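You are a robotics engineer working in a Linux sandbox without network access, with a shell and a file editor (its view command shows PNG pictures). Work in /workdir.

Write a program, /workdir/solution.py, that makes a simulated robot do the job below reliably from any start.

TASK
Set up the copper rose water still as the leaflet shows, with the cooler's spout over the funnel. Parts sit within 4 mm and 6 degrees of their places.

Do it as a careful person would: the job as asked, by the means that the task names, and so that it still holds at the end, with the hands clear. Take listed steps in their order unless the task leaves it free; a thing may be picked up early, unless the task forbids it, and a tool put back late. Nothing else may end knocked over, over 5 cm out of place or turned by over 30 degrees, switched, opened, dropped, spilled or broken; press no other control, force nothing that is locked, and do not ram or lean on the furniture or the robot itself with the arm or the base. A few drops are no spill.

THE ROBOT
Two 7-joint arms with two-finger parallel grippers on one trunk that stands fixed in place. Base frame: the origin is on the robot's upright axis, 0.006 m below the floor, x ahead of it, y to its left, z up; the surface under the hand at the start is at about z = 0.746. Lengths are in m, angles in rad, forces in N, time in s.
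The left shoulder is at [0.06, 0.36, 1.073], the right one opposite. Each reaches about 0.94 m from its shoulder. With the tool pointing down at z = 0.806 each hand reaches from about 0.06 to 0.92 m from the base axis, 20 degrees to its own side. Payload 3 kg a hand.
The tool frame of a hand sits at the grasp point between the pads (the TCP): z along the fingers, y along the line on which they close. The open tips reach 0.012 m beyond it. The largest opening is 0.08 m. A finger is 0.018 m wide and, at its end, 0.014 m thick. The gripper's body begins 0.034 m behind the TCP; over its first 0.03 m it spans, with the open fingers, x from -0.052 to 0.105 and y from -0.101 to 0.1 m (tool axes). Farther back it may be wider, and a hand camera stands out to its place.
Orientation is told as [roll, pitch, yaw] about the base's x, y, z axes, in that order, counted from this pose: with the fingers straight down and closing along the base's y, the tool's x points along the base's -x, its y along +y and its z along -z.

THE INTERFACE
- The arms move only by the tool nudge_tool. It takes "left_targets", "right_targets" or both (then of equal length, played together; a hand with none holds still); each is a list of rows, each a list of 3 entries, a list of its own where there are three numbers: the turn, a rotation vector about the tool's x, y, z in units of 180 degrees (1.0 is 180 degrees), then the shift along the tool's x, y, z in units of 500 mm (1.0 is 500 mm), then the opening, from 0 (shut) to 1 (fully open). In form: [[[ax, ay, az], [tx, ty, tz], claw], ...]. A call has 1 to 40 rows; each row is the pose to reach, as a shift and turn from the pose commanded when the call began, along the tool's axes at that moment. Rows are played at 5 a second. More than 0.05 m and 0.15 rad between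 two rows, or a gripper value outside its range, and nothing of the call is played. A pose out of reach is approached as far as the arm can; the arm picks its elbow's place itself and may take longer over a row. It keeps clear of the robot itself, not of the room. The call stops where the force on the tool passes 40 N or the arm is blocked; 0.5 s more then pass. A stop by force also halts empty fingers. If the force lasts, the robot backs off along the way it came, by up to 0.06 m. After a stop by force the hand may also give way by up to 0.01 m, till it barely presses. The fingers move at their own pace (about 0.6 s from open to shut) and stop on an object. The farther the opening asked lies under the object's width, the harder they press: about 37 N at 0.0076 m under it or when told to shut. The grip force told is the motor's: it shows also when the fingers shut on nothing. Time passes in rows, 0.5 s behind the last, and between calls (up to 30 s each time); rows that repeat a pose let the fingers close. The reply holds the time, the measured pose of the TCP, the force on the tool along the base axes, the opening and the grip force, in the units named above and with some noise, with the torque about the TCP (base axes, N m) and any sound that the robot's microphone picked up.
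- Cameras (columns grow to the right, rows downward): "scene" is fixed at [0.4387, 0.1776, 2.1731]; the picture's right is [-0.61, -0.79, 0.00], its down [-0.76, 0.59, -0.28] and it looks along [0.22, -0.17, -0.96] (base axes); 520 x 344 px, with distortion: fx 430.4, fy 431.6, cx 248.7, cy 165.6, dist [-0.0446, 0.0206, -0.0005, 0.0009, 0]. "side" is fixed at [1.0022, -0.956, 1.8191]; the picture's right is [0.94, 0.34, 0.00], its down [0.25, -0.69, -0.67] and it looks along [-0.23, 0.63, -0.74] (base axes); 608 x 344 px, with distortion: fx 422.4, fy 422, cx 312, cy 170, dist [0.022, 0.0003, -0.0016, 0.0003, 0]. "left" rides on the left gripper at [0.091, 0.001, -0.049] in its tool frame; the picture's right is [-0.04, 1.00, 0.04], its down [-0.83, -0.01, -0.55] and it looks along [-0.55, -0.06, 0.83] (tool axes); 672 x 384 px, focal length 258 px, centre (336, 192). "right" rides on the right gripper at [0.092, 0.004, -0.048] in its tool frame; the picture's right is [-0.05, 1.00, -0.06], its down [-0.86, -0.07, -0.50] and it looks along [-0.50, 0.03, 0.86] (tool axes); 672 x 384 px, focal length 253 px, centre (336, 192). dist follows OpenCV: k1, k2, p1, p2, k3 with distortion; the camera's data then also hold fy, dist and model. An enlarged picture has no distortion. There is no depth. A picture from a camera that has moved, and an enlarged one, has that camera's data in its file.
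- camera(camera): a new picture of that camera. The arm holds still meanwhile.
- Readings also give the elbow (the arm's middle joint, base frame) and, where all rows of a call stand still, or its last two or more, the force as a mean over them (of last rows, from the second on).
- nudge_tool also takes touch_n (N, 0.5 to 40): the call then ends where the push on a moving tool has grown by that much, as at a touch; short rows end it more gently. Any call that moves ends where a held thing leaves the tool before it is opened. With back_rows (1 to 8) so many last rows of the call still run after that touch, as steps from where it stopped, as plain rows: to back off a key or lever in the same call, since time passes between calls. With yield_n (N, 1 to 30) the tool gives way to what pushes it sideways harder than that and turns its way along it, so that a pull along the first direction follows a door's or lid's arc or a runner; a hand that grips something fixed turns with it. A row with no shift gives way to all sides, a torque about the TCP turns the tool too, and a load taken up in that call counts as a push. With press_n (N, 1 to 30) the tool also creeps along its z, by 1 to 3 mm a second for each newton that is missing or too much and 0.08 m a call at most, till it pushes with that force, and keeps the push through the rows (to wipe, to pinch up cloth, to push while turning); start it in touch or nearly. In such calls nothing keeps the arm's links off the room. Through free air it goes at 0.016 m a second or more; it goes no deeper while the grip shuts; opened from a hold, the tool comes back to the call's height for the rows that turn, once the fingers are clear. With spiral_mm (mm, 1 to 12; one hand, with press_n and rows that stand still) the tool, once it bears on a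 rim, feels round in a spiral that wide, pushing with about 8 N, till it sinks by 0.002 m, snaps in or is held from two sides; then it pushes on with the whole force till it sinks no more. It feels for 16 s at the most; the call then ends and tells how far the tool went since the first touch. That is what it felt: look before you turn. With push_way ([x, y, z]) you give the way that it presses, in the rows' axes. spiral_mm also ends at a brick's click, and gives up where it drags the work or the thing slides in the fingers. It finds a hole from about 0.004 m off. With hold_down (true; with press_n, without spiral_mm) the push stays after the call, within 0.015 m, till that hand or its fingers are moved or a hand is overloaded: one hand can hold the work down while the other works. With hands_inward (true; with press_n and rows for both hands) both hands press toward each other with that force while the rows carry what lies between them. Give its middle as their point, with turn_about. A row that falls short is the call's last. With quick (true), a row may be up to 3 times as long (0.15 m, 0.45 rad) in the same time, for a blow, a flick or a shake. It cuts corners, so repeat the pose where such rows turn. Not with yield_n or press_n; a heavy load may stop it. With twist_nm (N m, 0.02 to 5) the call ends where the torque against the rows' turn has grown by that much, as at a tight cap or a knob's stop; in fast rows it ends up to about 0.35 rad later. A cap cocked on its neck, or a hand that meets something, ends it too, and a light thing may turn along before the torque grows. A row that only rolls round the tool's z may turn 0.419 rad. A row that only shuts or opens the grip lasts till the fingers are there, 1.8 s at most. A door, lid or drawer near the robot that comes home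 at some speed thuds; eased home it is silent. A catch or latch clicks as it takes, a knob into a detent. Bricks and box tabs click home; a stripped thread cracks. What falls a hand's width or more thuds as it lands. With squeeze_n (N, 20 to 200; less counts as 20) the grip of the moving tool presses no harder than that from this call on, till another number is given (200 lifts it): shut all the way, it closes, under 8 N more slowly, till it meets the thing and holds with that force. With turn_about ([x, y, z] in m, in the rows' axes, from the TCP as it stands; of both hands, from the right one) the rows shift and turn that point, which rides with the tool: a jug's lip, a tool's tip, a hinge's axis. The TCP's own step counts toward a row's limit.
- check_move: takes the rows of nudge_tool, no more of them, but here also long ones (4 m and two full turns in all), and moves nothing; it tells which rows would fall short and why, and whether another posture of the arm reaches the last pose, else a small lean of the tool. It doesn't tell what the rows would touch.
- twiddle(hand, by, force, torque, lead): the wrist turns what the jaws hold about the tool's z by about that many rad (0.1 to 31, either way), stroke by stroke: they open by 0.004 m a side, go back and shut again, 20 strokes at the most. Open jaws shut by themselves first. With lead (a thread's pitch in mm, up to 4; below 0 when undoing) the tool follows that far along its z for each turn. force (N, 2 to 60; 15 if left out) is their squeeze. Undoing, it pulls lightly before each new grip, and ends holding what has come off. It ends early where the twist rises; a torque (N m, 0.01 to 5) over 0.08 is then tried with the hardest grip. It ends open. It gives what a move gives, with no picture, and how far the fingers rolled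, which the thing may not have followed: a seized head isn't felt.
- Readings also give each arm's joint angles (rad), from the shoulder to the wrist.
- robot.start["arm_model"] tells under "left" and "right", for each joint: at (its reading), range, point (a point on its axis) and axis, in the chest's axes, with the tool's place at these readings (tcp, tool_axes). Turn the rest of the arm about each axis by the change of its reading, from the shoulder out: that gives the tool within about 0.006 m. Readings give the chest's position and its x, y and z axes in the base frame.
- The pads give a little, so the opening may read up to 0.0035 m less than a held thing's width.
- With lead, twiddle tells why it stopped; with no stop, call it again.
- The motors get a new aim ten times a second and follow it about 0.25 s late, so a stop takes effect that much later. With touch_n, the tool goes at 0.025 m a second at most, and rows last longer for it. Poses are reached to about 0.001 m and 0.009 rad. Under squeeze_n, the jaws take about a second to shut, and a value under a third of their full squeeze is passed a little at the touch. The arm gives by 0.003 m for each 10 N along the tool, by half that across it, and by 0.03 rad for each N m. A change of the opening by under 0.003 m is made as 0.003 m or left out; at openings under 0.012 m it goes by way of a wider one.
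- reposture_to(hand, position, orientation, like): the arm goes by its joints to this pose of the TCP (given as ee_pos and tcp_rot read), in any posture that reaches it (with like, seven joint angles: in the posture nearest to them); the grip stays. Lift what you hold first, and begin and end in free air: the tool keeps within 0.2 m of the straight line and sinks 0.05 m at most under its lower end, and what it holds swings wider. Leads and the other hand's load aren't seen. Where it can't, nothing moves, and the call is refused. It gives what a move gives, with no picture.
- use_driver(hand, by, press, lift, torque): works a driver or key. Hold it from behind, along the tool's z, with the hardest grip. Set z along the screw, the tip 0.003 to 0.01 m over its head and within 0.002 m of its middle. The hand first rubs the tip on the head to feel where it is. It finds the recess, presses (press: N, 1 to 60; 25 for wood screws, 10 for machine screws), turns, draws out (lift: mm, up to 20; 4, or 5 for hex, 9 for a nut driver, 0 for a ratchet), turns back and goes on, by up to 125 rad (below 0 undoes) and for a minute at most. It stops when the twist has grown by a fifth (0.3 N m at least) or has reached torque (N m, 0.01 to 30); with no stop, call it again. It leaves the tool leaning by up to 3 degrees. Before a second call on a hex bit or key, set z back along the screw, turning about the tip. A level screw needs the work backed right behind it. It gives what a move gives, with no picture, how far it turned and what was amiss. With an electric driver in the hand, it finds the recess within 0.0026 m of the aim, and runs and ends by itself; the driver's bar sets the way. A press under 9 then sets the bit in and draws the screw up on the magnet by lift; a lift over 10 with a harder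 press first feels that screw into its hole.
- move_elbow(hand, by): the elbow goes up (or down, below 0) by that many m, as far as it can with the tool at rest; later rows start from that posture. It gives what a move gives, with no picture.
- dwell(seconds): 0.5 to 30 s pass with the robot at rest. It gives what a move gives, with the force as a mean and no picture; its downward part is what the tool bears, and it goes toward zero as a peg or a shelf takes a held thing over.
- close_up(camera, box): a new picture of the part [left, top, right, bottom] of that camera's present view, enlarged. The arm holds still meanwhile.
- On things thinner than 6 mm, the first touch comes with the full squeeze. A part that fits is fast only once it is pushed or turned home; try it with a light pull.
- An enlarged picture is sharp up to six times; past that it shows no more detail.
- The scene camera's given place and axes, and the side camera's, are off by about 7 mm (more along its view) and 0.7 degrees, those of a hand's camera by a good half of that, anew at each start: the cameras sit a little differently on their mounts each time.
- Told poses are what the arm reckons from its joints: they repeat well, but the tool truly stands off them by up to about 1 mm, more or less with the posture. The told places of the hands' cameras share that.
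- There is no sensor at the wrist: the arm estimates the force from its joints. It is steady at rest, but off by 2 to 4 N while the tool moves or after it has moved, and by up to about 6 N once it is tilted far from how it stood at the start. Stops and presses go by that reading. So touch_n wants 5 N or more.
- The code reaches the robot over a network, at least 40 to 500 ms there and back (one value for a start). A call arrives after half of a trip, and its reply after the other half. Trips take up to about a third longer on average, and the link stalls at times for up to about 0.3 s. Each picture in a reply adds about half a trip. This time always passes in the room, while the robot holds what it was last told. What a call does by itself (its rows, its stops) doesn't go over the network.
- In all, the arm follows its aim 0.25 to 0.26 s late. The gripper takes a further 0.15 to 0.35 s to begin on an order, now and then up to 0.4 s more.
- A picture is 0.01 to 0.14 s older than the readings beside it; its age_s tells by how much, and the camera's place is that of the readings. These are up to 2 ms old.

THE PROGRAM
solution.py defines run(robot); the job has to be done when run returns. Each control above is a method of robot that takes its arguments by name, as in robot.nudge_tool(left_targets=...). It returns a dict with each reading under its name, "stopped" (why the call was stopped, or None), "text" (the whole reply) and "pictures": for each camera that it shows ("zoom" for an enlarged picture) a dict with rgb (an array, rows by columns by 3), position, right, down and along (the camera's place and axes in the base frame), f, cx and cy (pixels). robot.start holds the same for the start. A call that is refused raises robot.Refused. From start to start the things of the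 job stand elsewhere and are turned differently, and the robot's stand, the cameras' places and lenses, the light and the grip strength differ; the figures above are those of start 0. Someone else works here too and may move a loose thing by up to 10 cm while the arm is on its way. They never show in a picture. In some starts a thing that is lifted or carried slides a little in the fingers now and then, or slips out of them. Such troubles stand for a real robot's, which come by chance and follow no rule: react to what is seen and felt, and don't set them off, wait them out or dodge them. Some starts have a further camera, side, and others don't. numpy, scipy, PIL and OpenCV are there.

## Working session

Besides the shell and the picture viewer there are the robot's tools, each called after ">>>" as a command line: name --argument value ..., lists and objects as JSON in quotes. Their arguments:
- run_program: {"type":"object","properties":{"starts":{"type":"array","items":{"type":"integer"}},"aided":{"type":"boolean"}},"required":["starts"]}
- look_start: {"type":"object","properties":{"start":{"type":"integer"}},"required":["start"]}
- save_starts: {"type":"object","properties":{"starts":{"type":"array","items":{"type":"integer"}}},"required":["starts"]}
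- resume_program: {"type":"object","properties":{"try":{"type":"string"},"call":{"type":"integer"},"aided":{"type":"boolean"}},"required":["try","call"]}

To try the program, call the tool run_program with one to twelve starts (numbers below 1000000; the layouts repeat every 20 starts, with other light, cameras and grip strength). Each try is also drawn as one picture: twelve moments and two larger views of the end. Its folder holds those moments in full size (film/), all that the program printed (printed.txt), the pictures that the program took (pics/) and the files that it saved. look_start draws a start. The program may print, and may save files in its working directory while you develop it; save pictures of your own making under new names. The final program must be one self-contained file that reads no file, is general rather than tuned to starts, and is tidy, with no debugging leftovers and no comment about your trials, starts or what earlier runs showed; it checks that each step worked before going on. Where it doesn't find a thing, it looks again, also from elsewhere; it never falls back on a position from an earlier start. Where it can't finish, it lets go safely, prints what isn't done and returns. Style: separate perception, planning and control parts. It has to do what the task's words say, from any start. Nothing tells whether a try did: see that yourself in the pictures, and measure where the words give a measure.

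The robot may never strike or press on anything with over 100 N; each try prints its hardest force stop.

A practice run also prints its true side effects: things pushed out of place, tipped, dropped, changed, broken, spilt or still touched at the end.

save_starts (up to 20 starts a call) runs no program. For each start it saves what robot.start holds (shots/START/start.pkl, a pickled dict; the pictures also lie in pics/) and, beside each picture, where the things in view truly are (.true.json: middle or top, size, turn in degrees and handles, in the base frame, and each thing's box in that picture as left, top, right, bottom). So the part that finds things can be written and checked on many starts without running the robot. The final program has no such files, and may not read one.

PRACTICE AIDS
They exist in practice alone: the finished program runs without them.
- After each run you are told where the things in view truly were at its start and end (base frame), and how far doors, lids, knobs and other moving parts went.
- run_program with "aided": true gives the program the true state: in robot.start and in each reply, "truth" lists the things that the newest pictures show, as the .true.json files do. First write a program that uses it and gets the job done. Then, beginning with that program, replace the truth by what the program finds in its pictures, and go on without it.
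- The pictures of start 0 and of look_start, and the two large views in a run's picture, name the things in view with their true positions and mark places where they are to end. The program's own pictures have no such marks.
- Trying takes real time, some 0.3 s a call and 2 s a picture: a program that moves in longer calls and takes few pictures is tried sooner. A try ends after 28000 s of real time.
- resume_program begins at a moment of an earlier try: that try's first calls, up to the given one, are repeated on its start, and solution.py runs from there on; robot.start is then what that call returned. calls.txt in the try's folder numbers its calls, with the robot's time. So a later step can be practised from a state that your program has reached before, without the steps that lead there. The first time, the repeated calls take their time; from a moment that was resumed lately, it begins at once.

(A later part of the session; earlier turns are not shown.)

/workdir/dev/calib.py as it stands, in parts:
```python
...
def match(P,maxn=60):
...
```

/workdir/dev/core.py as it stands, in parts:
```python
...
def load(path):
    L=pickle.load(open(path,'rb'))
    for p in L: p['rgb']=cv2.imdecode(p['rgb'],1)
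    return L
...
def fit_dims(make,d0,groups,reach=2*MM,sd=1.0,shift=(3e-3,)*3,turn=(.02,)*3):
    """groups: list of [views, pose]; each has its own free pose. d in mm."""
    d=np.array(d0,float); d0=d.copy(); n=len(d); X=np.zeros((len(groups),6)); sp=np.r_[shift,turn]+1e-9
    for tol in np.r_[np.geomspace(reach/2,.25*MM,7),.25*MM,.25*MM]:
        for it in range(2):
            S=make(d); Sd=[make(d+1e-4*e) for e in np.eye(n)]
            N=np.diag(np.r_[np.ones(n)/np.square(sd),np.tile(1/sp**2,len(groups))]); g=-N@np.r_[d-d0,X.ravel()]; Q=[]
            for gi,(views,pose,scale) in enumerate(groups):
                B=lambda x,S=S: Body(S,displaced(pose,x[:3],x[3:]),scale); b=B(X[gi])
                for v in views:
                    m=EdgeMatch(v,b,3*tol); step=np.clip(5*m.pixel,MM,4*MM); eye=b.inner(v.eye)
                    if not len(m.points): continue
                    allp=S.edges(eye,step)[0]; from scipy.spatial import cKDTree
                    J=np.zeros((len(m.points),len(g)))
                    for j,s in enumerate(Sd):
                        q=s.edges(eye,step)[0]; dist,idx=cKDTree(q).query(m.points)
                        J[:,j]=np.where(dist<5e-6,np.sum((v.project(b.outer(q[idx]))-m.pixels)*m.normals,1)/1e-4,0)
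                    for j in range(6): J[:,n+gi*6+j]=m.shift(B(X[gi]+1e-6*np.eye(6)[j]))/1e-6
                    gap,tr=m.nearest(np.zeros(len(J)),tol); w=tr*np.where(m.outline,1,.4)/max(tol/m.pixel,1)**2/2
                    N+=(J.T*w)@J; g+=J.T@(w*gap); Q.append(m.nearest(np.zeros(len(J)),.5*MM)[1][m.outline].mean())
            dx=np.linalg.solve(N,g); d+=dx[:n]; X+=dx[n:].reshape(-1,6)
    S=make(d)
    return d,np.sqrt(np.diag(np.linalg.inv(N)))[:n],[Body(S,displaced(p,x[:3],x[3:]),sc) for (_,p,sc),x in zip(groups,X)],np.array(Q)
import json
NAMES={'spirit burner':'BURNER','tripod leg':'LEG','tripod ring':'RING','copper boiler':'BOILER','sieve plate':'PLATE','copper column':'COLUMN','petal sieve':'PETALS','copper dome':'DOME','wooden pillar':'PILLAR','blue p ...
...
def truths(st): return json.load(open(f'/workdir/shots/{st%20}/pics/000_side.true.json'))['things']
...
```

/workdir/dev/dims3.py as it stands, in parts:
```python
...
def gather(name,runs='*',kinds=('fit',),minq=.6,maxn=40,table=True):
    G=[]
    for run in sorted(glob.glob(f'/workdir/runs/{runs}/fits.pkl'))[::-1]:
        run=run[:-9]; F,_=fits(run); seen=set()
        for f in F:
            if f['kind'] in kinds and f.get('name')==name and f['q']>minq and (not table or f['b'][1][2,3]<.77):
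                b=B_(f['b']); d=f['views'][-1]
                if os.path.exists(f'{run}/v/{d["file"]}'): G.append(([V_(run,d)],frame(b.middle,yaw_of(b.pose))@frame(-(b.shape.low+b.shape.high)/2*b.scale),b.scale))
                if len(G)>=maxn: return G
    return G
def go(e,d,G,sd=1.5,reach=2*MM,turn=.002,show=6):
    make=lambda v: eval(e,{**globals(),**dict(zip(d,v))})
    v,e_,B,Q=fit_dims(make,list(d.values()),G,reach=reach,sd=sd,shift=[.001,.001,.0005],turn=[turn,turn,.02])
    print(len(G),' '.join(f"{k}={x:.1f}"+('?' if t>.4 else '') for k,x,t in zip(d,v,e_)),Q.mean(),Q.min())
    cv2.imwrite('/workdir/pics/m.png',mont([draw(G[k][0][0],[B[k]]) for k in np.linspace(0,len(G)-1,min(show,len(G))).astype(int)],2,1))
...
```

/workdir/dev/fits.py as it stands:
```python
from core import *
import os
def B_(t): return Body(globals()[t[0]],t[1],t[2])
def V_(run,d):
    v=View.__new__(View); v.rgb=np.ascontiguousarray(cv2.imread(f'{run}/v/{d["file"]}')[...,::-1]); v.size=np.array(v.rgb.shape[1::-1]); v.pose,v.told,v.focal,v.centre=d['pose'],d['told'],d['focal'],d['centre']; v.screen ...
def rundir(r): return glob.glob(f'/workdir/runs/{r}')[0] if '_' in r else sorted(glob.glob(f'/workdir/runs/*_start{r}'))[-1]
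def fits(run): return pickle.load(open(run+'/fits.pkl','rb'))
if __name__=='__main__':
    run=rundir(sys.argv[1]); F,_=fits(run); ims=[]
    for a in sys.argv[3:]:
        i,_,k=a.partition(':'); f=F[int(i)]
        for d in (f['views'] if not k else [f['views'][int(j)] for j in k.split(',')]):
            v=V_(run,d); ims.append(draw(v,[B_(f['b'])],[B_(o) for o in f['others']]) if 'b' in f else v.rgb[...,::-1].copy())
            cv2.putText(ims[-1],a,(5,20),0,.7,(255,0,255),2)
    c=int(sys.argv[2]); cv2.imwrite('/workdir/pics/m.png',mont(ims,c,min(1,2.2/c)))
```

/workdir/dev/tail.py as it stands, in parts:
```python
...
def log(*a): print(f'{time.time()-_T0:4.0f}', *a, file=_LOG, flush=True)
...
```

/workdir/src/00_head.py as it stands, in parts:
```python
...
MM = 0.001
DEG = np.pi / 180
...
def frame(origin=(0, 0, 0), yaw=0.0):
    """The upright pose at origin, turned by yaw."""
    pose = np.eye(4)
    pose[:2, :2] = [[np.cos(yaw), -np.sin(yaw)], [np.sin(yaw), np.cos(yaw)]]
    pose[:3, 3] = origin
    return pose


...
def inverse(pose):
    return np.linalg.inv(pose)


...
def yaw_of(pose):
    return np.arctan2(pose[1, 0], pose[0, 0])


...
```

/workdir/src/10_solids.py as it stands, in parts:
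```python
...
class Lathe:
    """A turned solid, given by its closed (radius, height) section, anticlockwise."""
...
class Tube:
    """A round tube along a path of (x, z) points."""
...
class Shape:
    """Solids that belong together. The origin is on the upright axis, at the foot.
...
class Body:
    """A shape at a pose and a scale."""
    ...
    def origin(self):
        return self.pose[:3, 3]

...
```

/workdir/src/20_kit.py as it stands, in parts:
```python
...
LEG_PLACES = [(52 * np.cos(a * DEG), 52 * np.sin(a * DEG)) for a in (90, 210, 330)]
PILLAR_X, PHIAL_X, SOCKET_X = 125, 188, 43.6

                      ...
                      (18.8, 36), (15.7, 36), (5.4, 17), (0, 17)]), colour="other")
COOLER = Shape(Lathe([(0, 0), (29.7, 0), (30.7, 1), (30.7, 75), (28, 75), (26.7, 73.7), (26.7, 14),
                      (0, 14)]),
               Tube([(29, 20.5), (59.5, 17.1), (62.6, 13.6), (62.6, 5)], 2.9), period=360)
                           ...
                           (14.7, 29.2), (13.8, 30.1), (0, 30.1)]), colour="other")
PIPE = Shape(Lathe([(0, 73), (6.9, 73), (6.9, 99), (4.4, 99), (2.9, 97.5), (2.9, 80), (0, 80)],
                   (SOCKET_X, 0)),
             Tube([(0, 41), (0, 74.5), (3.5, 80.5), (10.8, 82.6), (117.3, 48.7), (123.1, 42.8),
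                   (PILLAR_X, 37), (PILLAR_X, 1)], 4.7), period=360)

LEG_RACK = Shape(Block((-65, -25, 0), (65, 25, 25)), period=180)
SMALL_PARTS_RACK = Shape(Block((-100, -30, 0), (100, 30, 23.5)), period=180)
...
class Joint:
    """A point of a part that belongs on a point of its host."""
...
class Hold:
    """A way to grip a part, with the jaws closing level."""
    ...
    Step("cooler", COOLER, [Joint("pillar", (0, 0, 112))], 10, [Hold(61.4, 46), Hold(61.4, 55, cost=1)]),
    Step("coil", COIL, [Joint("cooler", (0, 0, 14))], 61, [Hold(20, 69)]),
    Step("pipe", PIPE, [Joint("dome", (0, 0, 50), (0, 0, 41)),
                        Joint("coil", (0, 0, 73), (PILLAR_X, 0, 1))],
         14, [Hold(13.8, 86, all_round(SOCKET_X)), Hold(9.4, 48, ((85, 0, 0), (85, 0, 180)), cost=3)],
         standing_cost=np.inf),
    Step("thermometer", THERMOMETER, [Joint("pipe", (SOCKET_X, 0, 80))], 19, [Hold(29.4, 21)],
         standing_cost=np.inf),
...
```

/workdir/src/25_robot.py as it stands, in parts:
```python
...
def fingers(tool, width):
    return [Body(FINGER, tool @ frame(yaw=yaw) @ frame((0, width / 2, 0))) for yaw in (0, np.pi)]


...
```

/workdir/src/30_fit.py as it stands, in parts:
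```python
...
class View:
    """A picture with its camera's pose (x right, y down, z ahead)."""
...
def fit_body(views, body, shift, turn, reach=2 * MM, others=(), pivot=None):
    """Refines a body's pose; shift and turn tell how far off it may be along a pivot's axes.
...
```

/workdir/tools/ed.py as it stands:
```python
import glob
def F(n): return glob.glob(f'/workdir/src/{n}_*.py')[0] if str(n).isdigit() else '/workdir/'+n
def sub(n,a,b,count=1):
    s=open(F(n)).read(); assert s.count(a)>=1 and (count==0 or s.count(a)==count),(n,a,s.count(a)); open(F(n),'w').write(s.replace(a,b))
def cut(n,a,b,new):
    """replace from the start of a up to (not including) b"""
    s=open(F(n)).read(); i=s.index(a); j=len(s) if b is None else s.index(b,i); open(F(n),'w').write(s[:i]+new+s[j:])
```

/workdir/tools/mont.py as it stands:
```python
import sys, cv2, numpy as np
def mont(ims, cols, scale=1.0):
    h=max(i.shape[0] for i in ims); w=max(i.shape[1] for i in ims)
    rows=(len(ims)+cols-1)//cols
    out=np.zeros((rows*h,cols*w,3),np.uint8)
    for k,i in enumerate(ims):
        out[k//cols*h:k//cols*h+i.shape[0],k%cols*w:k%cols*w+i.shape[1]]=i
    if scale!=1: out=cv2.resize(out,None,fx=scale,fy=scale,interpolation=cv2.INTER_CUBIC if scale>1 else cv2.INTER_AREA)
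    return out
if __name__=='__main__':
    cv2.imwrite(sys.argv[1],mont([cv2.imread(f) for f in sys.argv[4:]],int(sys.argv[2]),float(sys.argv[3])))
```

View /workdir/pics/m0.png

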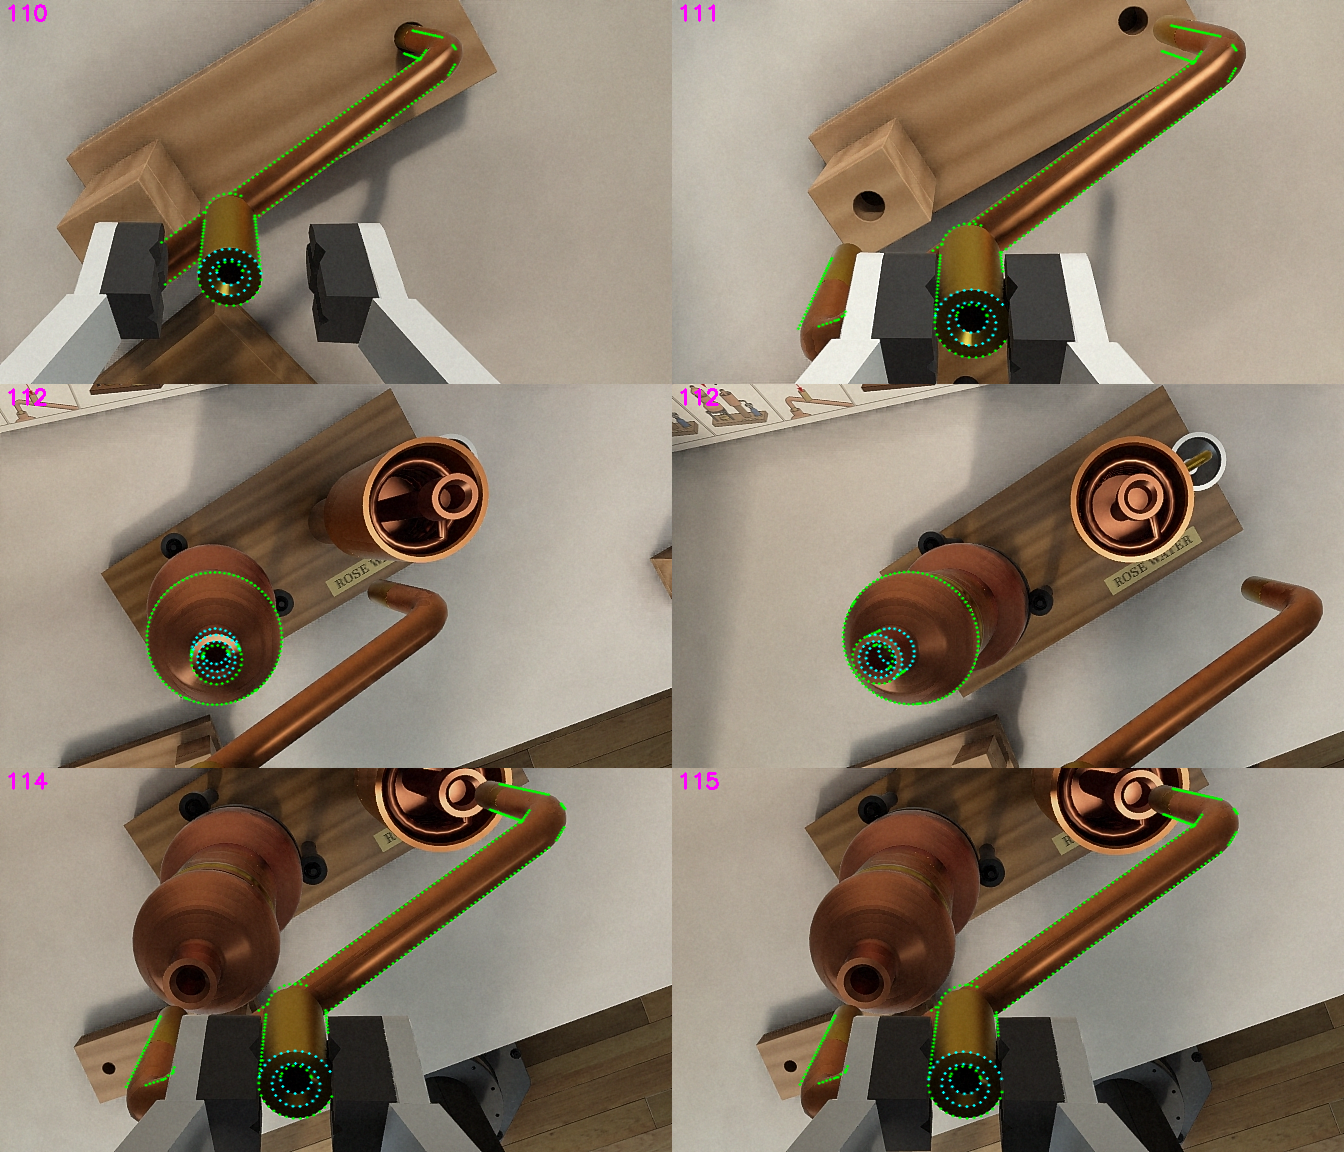

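```bash
cd /workdir/dev && python - <<'EOF'
from dims3 import *
S={}
for st in range(20):
    T={t['name']:t for t in truths(st)}
    s=np.mean([T['wooden pillar']['size'][2]/.122,T['tripod leg']['size'][2]/.094,T['cooling coil']['size'][2]/.085,T['copper cooler']['size'][2]/.075])
    lvl=np.mean([T[n]['centre'][2]-T[n]['size'][2]/2 for n in T if n not in('wooden pillar','tripod leg','small funnel','swan neck pipe')])
    for n,t in T.items(): S.setdefault(n,[]).append(np.r_[t['size'],t['centre'][2]-lvl]*1e3/s)
for n,v in S.items(): sh=globals()[NAMES[n]]; print(n.ljust(15),np.mean(v,0),(sh.high-sh.low)*1e3)
L5=load('../runs/005_start0/log.pkl')
ims=[cv2.resize(np.ascontiguousarray(p['rgb'][::-1,::-1,::-1][:,120:560]),None,fx=1.7,fy=1.7,interpolation=cv2.INTER_CUBIC) for p in L5 if p['tag'] in('side2 swan neck pipe','side2 cooling coil')]
cv2.imwrite('../pics/m0.png',mont(ims,2,1))
EOF
python fits.py 5 2 107 108 109 110 112 113:1; grep -n "coil" ../runs/017_start5/log.txt | cut -c1-130
```

```text
spirit burner   [48.02 48.02 39.94 20.06] [48.  48.  39.5]
tripod leg      [12.03 12.03 94.05 51.04] [11.8 11.8 94. ]
tripod ring     [110.2  107.54   9.99   4.95] [110.07 107.5    9.6 ]
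copper boiler   [89.99 89.99 71.97 35.94] [89.4 89.4 71.8]
sieve plate     [47.6  47.6  71.97 35.94] [47.6 47.6 72. ]
copper column   [59.11 59.11 62.02 31.04] [60. 60. 62.]
petal sieve     [48.64 48.64 54.   26.98] [48.4 48.4 54. ]
copper dome     [64.42 64.42 64.06 32.03] [64.8 64.8 64. ]
wooden pillar   [ 39.94  39.94 121.97  68.96] [ 39.8  39.8 122. ]
blue phial      [34.01 34.01 62.02 31.04] [33.6 33.6 62. ]
small funnel    [37.91 37.91 35.99 28.96] [37.6 37.6 36. ]
copper cooler   [98.32 62.02 74.94 37.5 ] [96.2 61.4 75. ]
cooling coil    [51.51 51.51 85.04 42.5 ] [50.8 50.8 85. ]
swan neck pipe  [137.07  14.06 100.3   54.06] [134.4  13.8  98. ]
456: 770 == coil right hold 0 cost 2.3 pitch,yaw [ 6. 40.] 
459: 773   fit #104 coil 1 q 0.81 d [-0.6 -0.4  1.2] at [ 756.6 -391.2  771.7] tilt [0. 0.] yaw 0.0
461: 775   fit #105 coil 1 q 0.83 d [-0.4  0.  -0.2] at [ 756.3 -391.2  771.5] tilt [0. 0.] yaw 0.0
463: 778   fit #106 coil 1 q 0.79 d [ 0.3  0.  -0.5] at [ 756.5 -391.2  771. ] tilt [0. 0.] yaw 0.0
481: 815   fit #110 coil 2 q 0.72 d [ 0.3 -0.3  1. ] at [ 798.7 -121.   896.8] tilt [-0.8  0.8] yaw 99.0
482: 815   RESULT coil off [ 0.9 -0.8  1. ] tilt 1.1 yaw -0.0 q 0.72
498: 840   fit #116 coil 2 q 0.53 d [ 6.7  5.6 -0.1] at [ 805.5 -115.4  896.7] tilt [-0.6  0.9] yaw 99.0
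525: 908   fit #124 coil 2 q 0.67 d [-8.8 -3.6  0.3] at [ 796.6 -119.   896.9] tilt [0.1 0.1] yaw 99.0Traceback (most recent call last):
  File "/workdir/dev/fits.py", line 12, in <module>
    for d in (f['views'] if not k else [f['views'][int(j)] for j in k.split(',')]):
                                        ~~~~~~~~~~^^^^^^^^
IndexError: list index out of range
```

View /workdir/pics/m0.png

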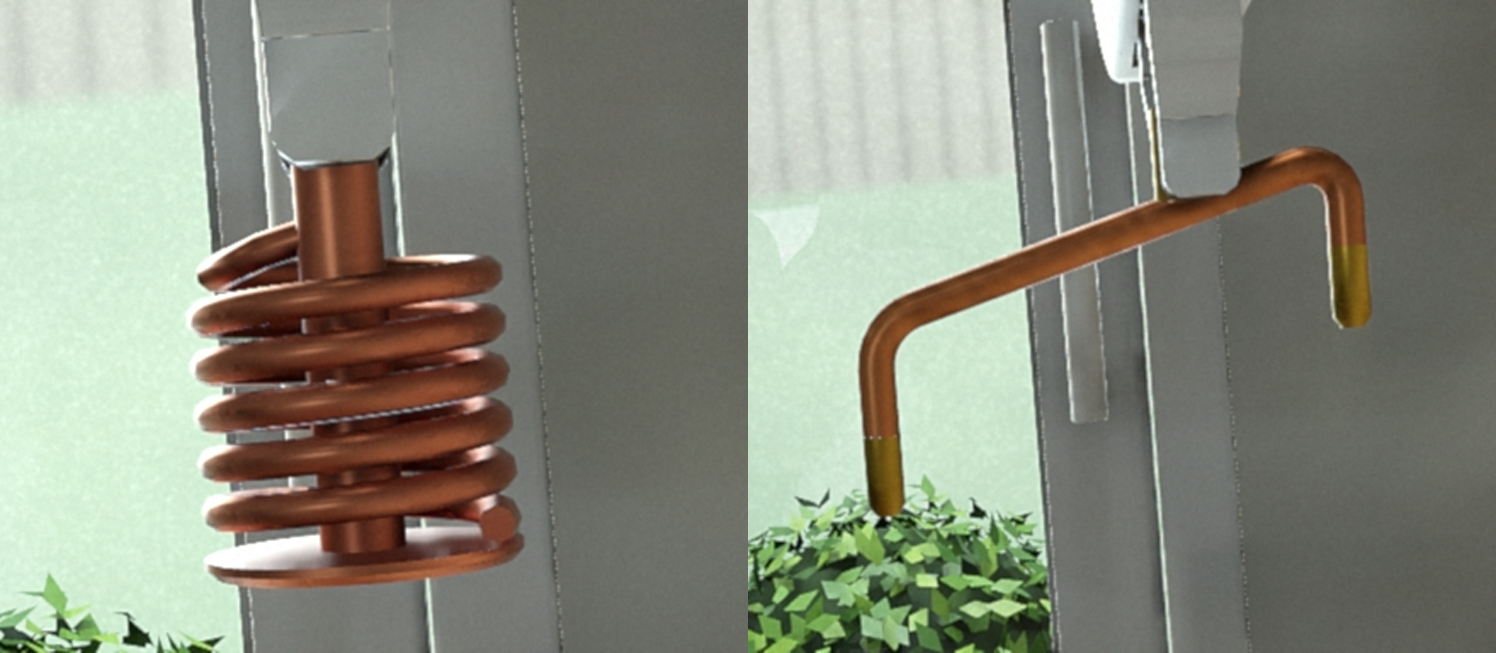

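```bash
cd /workdir/dev && python - <<'EOF'
from dims3 import *
G=gather('pipe','017*',minq=.7,maxn=30)
go("Shape(Lathe([(0,s0),(r,s0),(r,H),(i1,H),(i0,H-(i1-i0)),(i0,H-19),(0,H-19)],(sx,0)),Lathe([(0,40),(e-1.5,40),(e,41.5),(e,40+L),(0,40+L)]),Lathe([(0,0),(e-1.5,0),(e,1.5),(e,L),(0,L)],(X,0)),Tube([(0,40+L),(a0,z1),(a1,b1),(a2,b2),(a3,b3),(a4,b4),(a5,z2),(X,L)],t))",dict(s0=73,r=7,H=100.3,i1=4.4,i0=2.9,sx=43.6,e=4.8,L=22,a0=0,z1=74.5,a1=3.5,b1=80.5,a2=10.8,b2=82.6,a3=117.3,b3=48.7,a4=123.1,b4=42.8,a5=125,X=125,z2=37,t=4.7),G,sd=np.r_[1,1,.1,1,1,2,1,.1,[1.5]*14],reach=4*MM)
EOF
```

```text
23 s0=75.7 r=6.9 H=99.9 i1=4.4 i0=2.9 sx=42.4 e=4.8 L=22.0 a0=0.9 z1=76.0 a1=4.7 b1=81.5 a2=9.9 b2=83.4 a3=117.3 b3=51.8 a4=123.0 b4=45.8 a5=124.9 X=125.5 z2=40.1? t=4.7 0.8575855886612108 0.7895459661419078
```

View /workdir/pics/m.png

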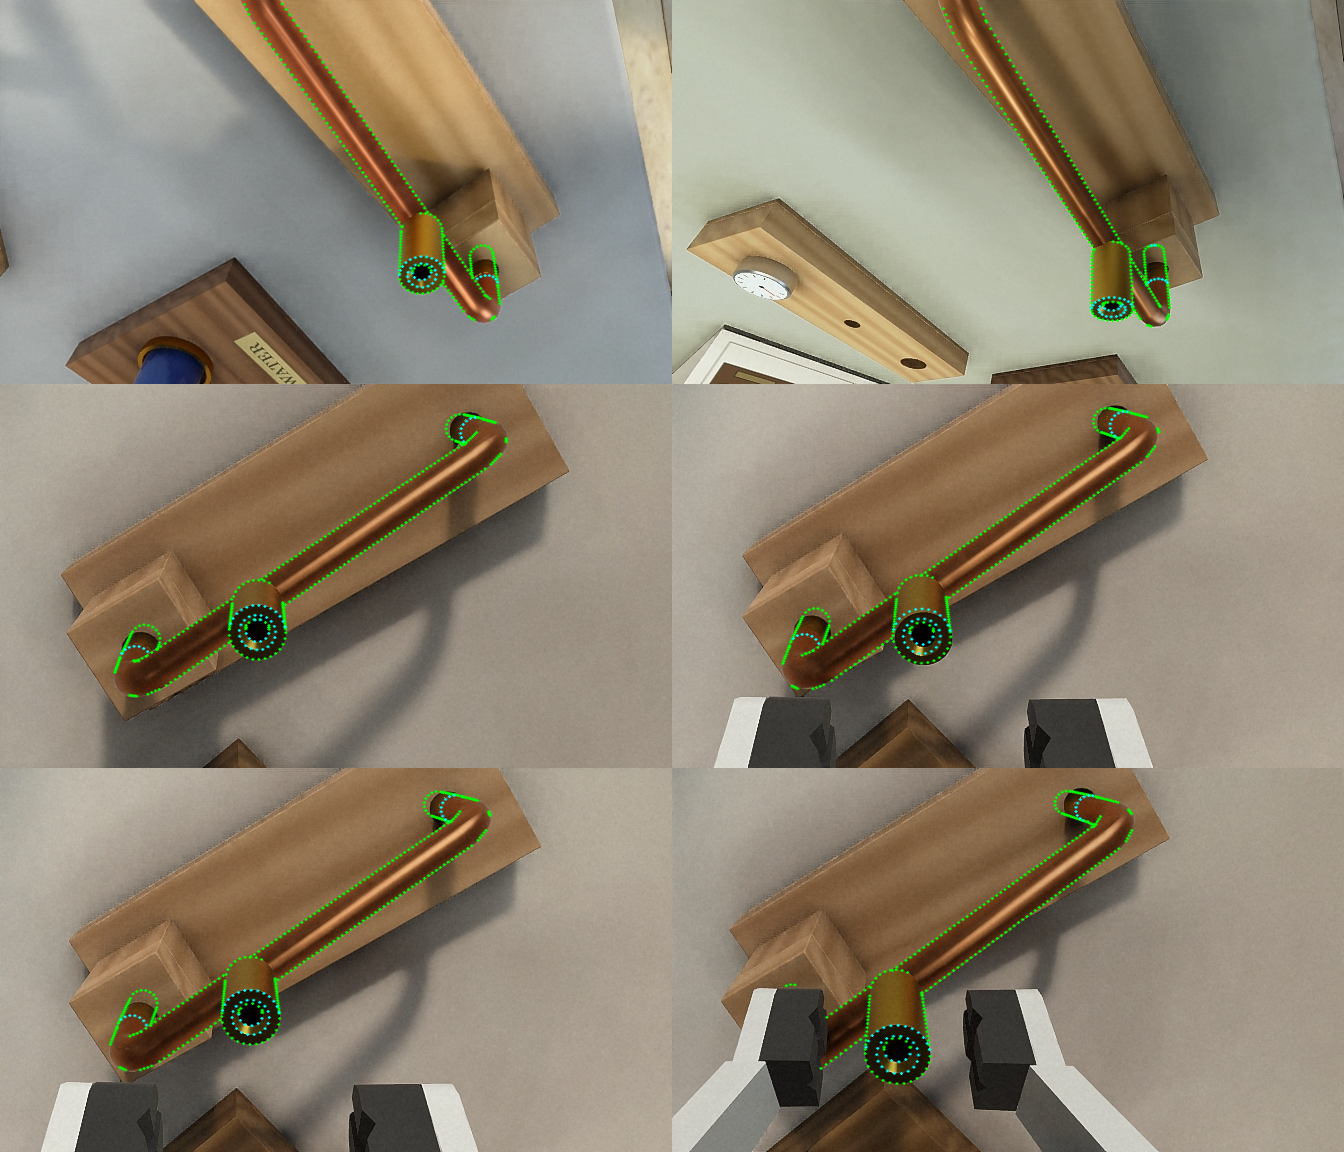

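```bash
cd /workdir/dev && PYTHONPATH=../tools python - <<'EOF'
from ed import *
sub('dev/core.py','np.tile(1/sp**2,len(groups))','np.concatenate([1/(sp if len(g_)<4 else np.array(g_[3]))**2 for g_ in groups])')
sub('dev/core.py','for gi,(views,pose,scale) in','for gi,(views,pose,scale,*_) in')
sub('dev/core.py','for (_,p,sc),x in','for (_,p,sc,*_),x in')
sub('dev/dims3.py',"b=B_(f['b']); d=f['views'][-1]","b=B_(f['b']); d=dict(f['views'][-1]); d['screens']=d['screens']+f['others']")
EOF
python - <<'EOF'
from dims3 import *
G=[]
M={h:np.load(f'M{h}.npy') for h in('left','right')}
for st in (0,2,3,5):
    run=rundir(str(st)); F,_=fits(run); t=[t for t in truths(st) if 'pipe' in t['name']][0]; n=0;m=0
    for f in F:
        if f.get('name')=='pipe' and f['q']>.7:
            b=B_(f['b']); d=dict(f['views'][-1]); d['screens']=d['screens']+f['others']
            if f['kind']=='fit' and n<3:
                n+=1; G.append(([V_(run,d)],frame([*b.origin[:2],F[0]['level']+.004*b.scale],yaw_of(b.pose)),b.scale,[.002,.002,.0004,.004,.002,.02]))
            elif f['kind']=='load' and m<5:
                m+=1; G.append(([V_(run,d)],b.pose,b.scale,[.002,.002,.002,.02,.02,.02]))
L5=load('../runs/005_start0/log.pkl'); s=.959
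pose=frame([.680,.1368,.750],83*DEG)@frame([-.06,0,0])
def tool(p): X=frame(p['arms']['left'][0]); X[:3,:3]=p['arms']['left'][1]; return X
o=[p for p in L5 if p['tag']=='own swan neck pipe'][0]; w=pose.copy(); w[2,3]=tool(o)[2,3]-.085
for p in L5:
    if re.match('(side2?|under) swan',p['tag']):
        v=View(p,M['right'],fingers(tool(p),.013)); c=Body(PIPE,tool(p)@inverse(tool(o))@w,s); pv=v.pose.copy(); pv[:3,3]=c.middle
        c,q=fit_body([v],c,[.003,.003,.0003],[.005,.005,.03],5*MM,pivot=pv); print(p['tag'],q)
        if q>.5: G.append(([v,v,v],c.pose,s,[.001]*3+[.01]*3))
go("Shape(Lathe([(0,s0),(r,s0),(r,H),(i1,H),(i0,H-(i1-i0)),(i0,H-19),(0,H-19)],(sx,0)),Lathe([(0,Z),(e-1.5,Z),(e,Z+1.5),(e,Z+L),(0,Z+L)]),Lathe([(0,0),(e-1.5,0),(e,1.5),(e,L),(0,L)],(X,0)),Tube([(0,Z+L),(a0,z1),(a1,b1),(a2,b2),(a3,b3),(a4,b4),(a5,z2),(X,L)],t))",dict(s0=73,r=7,H=100.3,i1=4.4,i0=2.9,sx=43.6,e=4.8,L=21,Z=40,a0=0,z1=74.5,a1=3.5,b1=80.5,a2=10.8,b2=82.6,a3=117.3,b3=50.7,a4=123.1,b4=44.8,a5=125,X=125,z2=39,t=4.7),G,sd=np.r_[1,1,.1,1,1,2,1,1,[1.5]*15],reach=4*MM)
EOF
```

```text
side swan neck pipe 0.8230757352698197
under swan neck pipe 0.7736215634114162
side2 swan neck pipe 0.7051040126691995
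26 s0=76.0 r=6.9 H=100.2 i1=4.4 i0=2.9 sx=42.0 e=4.7 L=20.5 Z=40.6 a0=0.2 z1=75.5 a1=3.3 b1=81.2 a2=11.1 b2=83.0 a3=116.3 b3=52.6 a4=122.5 b4=47.2 a5=125.1 X=125.1 z2=40.4 t=4.8 0.8865703692521671 0.7870987810368929
```

View /workdir/pics/m.png

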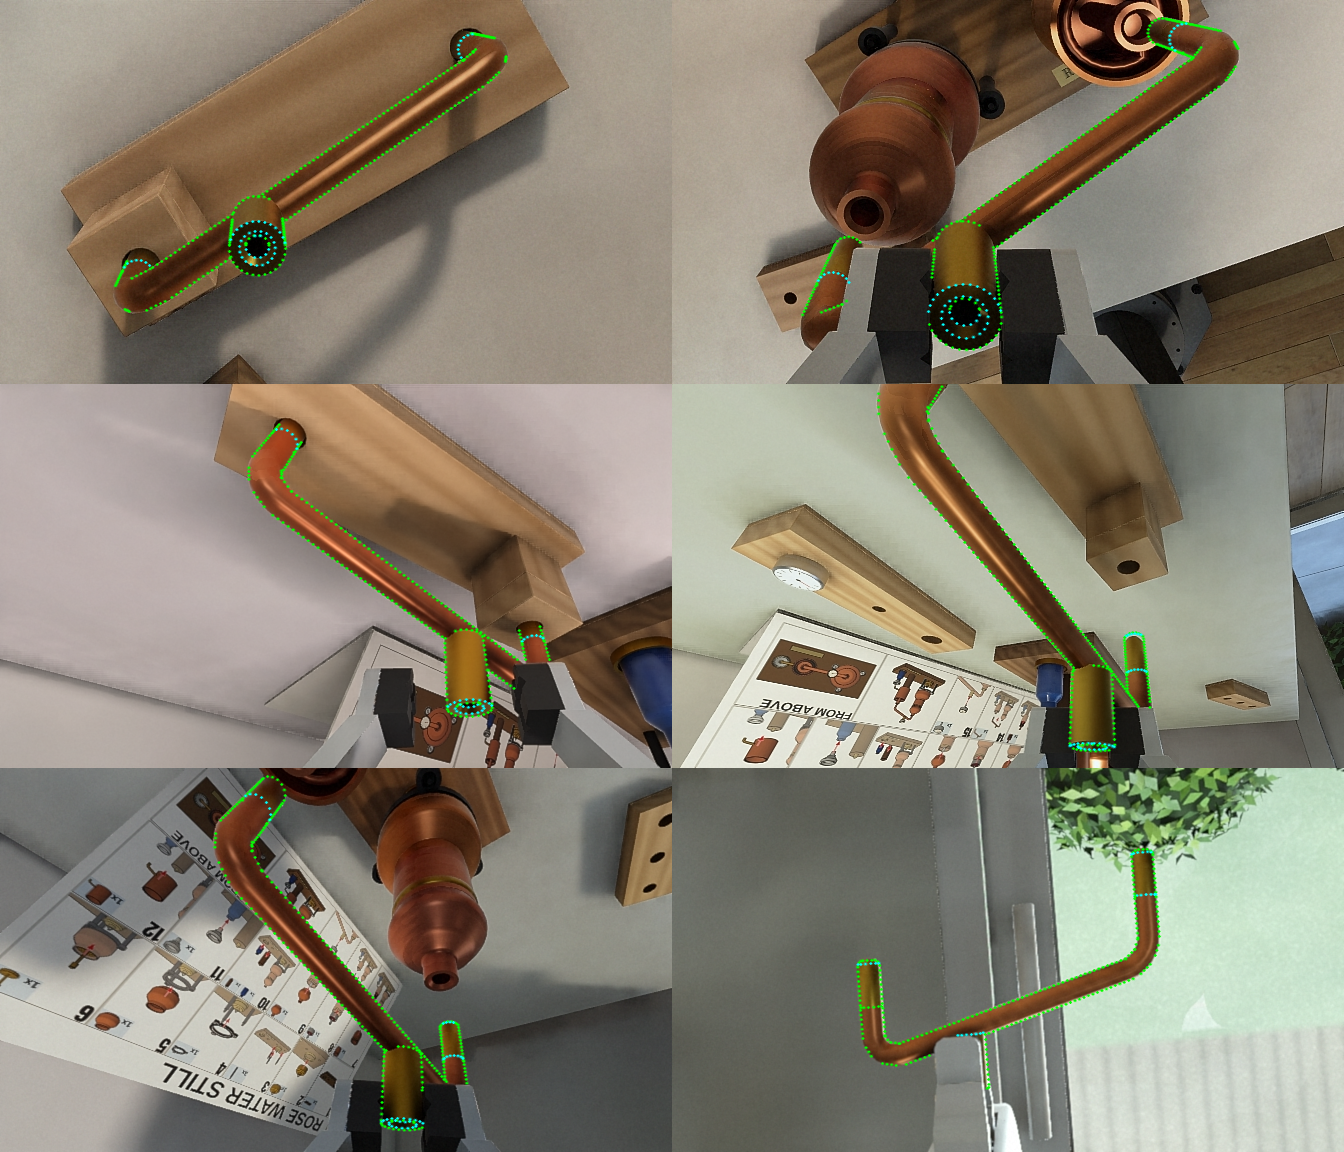

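```bash
cd /workdir && PYTHONPATH=tools python - <<'EOF'
from ed import *
cut('20','PIPE = Shape(','LEG_RACK = ','''PIPE = Shape(Lathe([(0, 76), (6.9, 76), (6.9, 100.2), (4.4, 100.2), (2.9, 98.7), (2.9, 81), (0, 81)],
                   (SOCKET_X, 0)),
             *(Lathe([(0, z), (3.2, z), (4.7, z + 1.5), (4.7, z + 20.5), (0, z + 20.5)], (x, 0))
               for x, z in ((0, 40.3), (PILLAR_X, 0))),
             Tube([(0, 61), (0, 75.5), (3.3, 81.2), (11.1, 83), (116.3, 52.6), (122.5, 47.2),
                   (PILLAR_X, 40.4), (PILLAR_X, 20.5)], 4.75), period=360)

''')
sub('20','125, 188, 43.6','125, 188, 42')
sub('20','(0, 0, 50), (0, 0, 41))','(0, 0, 50), (0, 0, 40))')
sub('20','(0, 0, 73), (PILLAR_X, 0, 1))','(0, 0, 71), (PILLAR_X, 0, 0))')
sub('20','(SOCKET_X, 0, 80))','(SOCKET_X, 0, 81))')
sub('20','Hold(13.8, 86,','Hold(13.8, 87,')
sub('20','Hold(9.4, 48,','Hold(9.4, 51,')
sub('20','''(26.7, 14),
                      (0, 14)])''','''(26.7, 16),
                      (0, 16)])''')
sub('20','Joint("cooler", (0, 0, 14))], 61','Joint("cooler", (0, 0, 16))], 59')
EOF
cd dev; python fits.py 5 2 110 116 124
```

```text
(no output)
```

View /workdir/pics/m.png

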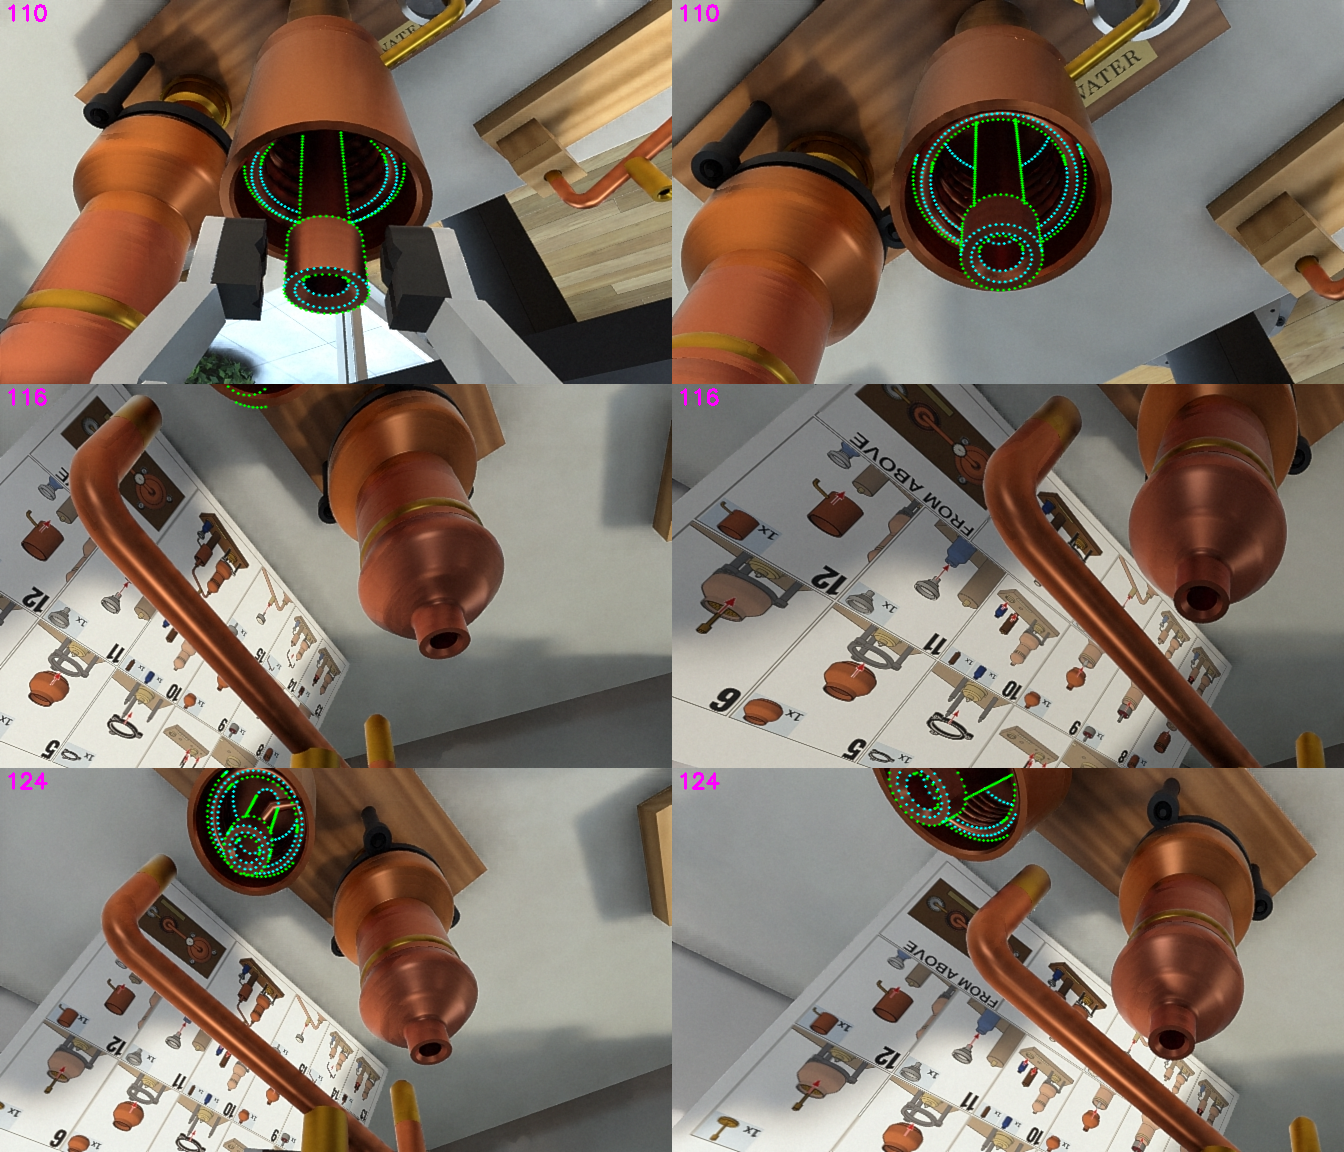

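```bash
cd /workdir && python - <<'EOF'
import pickle,numpy as np
s=pickle.load(open('/workdir/shots/0/start.pkl','rb')); print(s['arm_model']['left']['range']); print([k for k in s])
EOF
cat dev/plan.py
```

```text
[[-2.86234, 2.86234], [-1.72788, 1.72788], [-2.86234, 2.86234], [0.10472, 3.03687], [-2.86234, 2.86234], [-0.57596, 3.12414], [-3.64774, 2.07694]]
['stopped', 'text', 't', 'left_ee_pos', 'left_tcp_rot', 'left_force', 'left_torque', 'left_width', 'left_gripper_force', 'left_joint angles', 'left_elbow', 'right_ee_pos', 'right_tcp_rot', 'right_force', 'right_torque', 'right_width', 'right_gripper_force', 'right_joint angles', 'right_elbow', 'chest position', 'chest axes', 'pictures', 'arm_model']
from core import *
import time,os
B=pickle.load(open('dev/boards.pkl','rb'))
st0=pickle.load(open('shots/0/start.pkl','rb'))
def scene_of(st,fresh=False):
    f=f'dev/scene{st}.pkl'; names={id(v):k for k,v in globals().items() if isinstance(v,Shape)}
    if fresh or not os.path.exists(f):
        L=survey_log(st); V=[mkview(p,B[st,p['cam']][0]) for p in L if p['tag']=='full']
        t,q=find_table(V,.746); S=Scene(); S.furnish(V,t,Body(BOARD,B[st,'left'][1],B[st,'left'][2])); S.take_stock(V)
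        err=[min([norm((b.origin-true_body(t,S.scale).origin)[:2]) for b in S.bodies.values() if b.shape is true_body(t,1).shape]+[9]) for t in truths(st)]
        print(st,'table',round(q,2),t.origin*1e3,'leaf',S.bodies['leaflet'].scale.round(2),'n',len(S.bodies),'err',round(max(err)*1e3,1))
        pickle.dump((S.scale,S.level,{k:(names[id(b.shape)],b.pose,b.scale) for k,b in S.bodies.items()}),open(f,'wb'))
    S=Scene.__new__(Scene); S.scale,S.level,b=pickle.load(open(f,'rb')); S.bodies={k:Body(globals()[n],p,s) for k,(n,p,s) in b.items()}; S.installed=[]
    return S
def simulate(S):
    P=Planner(S,{h:Linkage(h,st0) for h in SIDES}); o=[]
    def do(T):
        b=S.bodies[T.step.name]; v=P.linkages[T.side].values(b.pose@T.grip); k=T.step.holds.index(T.hold)
        if abs(v[4])>31*DEG or k or T.spot is not None or T.cost>6.5: o.append(f'{T.step.name[:4]} {T.side[0]}{v[4]/DEG:.0f}{"*"*k}:{T.cost:.0f}'+('>' if T.spot is not None else '')+('>' if T.sliding else ''))
        S.bodies.update(S.moved(T.sliding or [T.step.name],(S.goal(T.step) if T.spot is None else T.spot)@inverse(b.pose)))
    T=P.board_move()
    if T: do(T)
    for step in STEPS:
        for k in range(4):
            T=P.transfer(step); do(T)
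            if T.spot is None: break
        S.installed.append(step.name)
    return o
if __name__=='__main__':
  for a in sys.argv[1:]:
    st,*j=map(int,a.split(':')); S=scene_of(st); t0=time.time()
    if j:
        M=scene_of(j[0]).bodies['table'].pose@inverse(S.bodies['table'].pose); S.bodies=S.moved(list(S.bodies),M); S.level=S.bodies['table'].origin[2]
    print(a,*simulate(S),f'({time.time()-t0:.0f}s)',flush=True)
```

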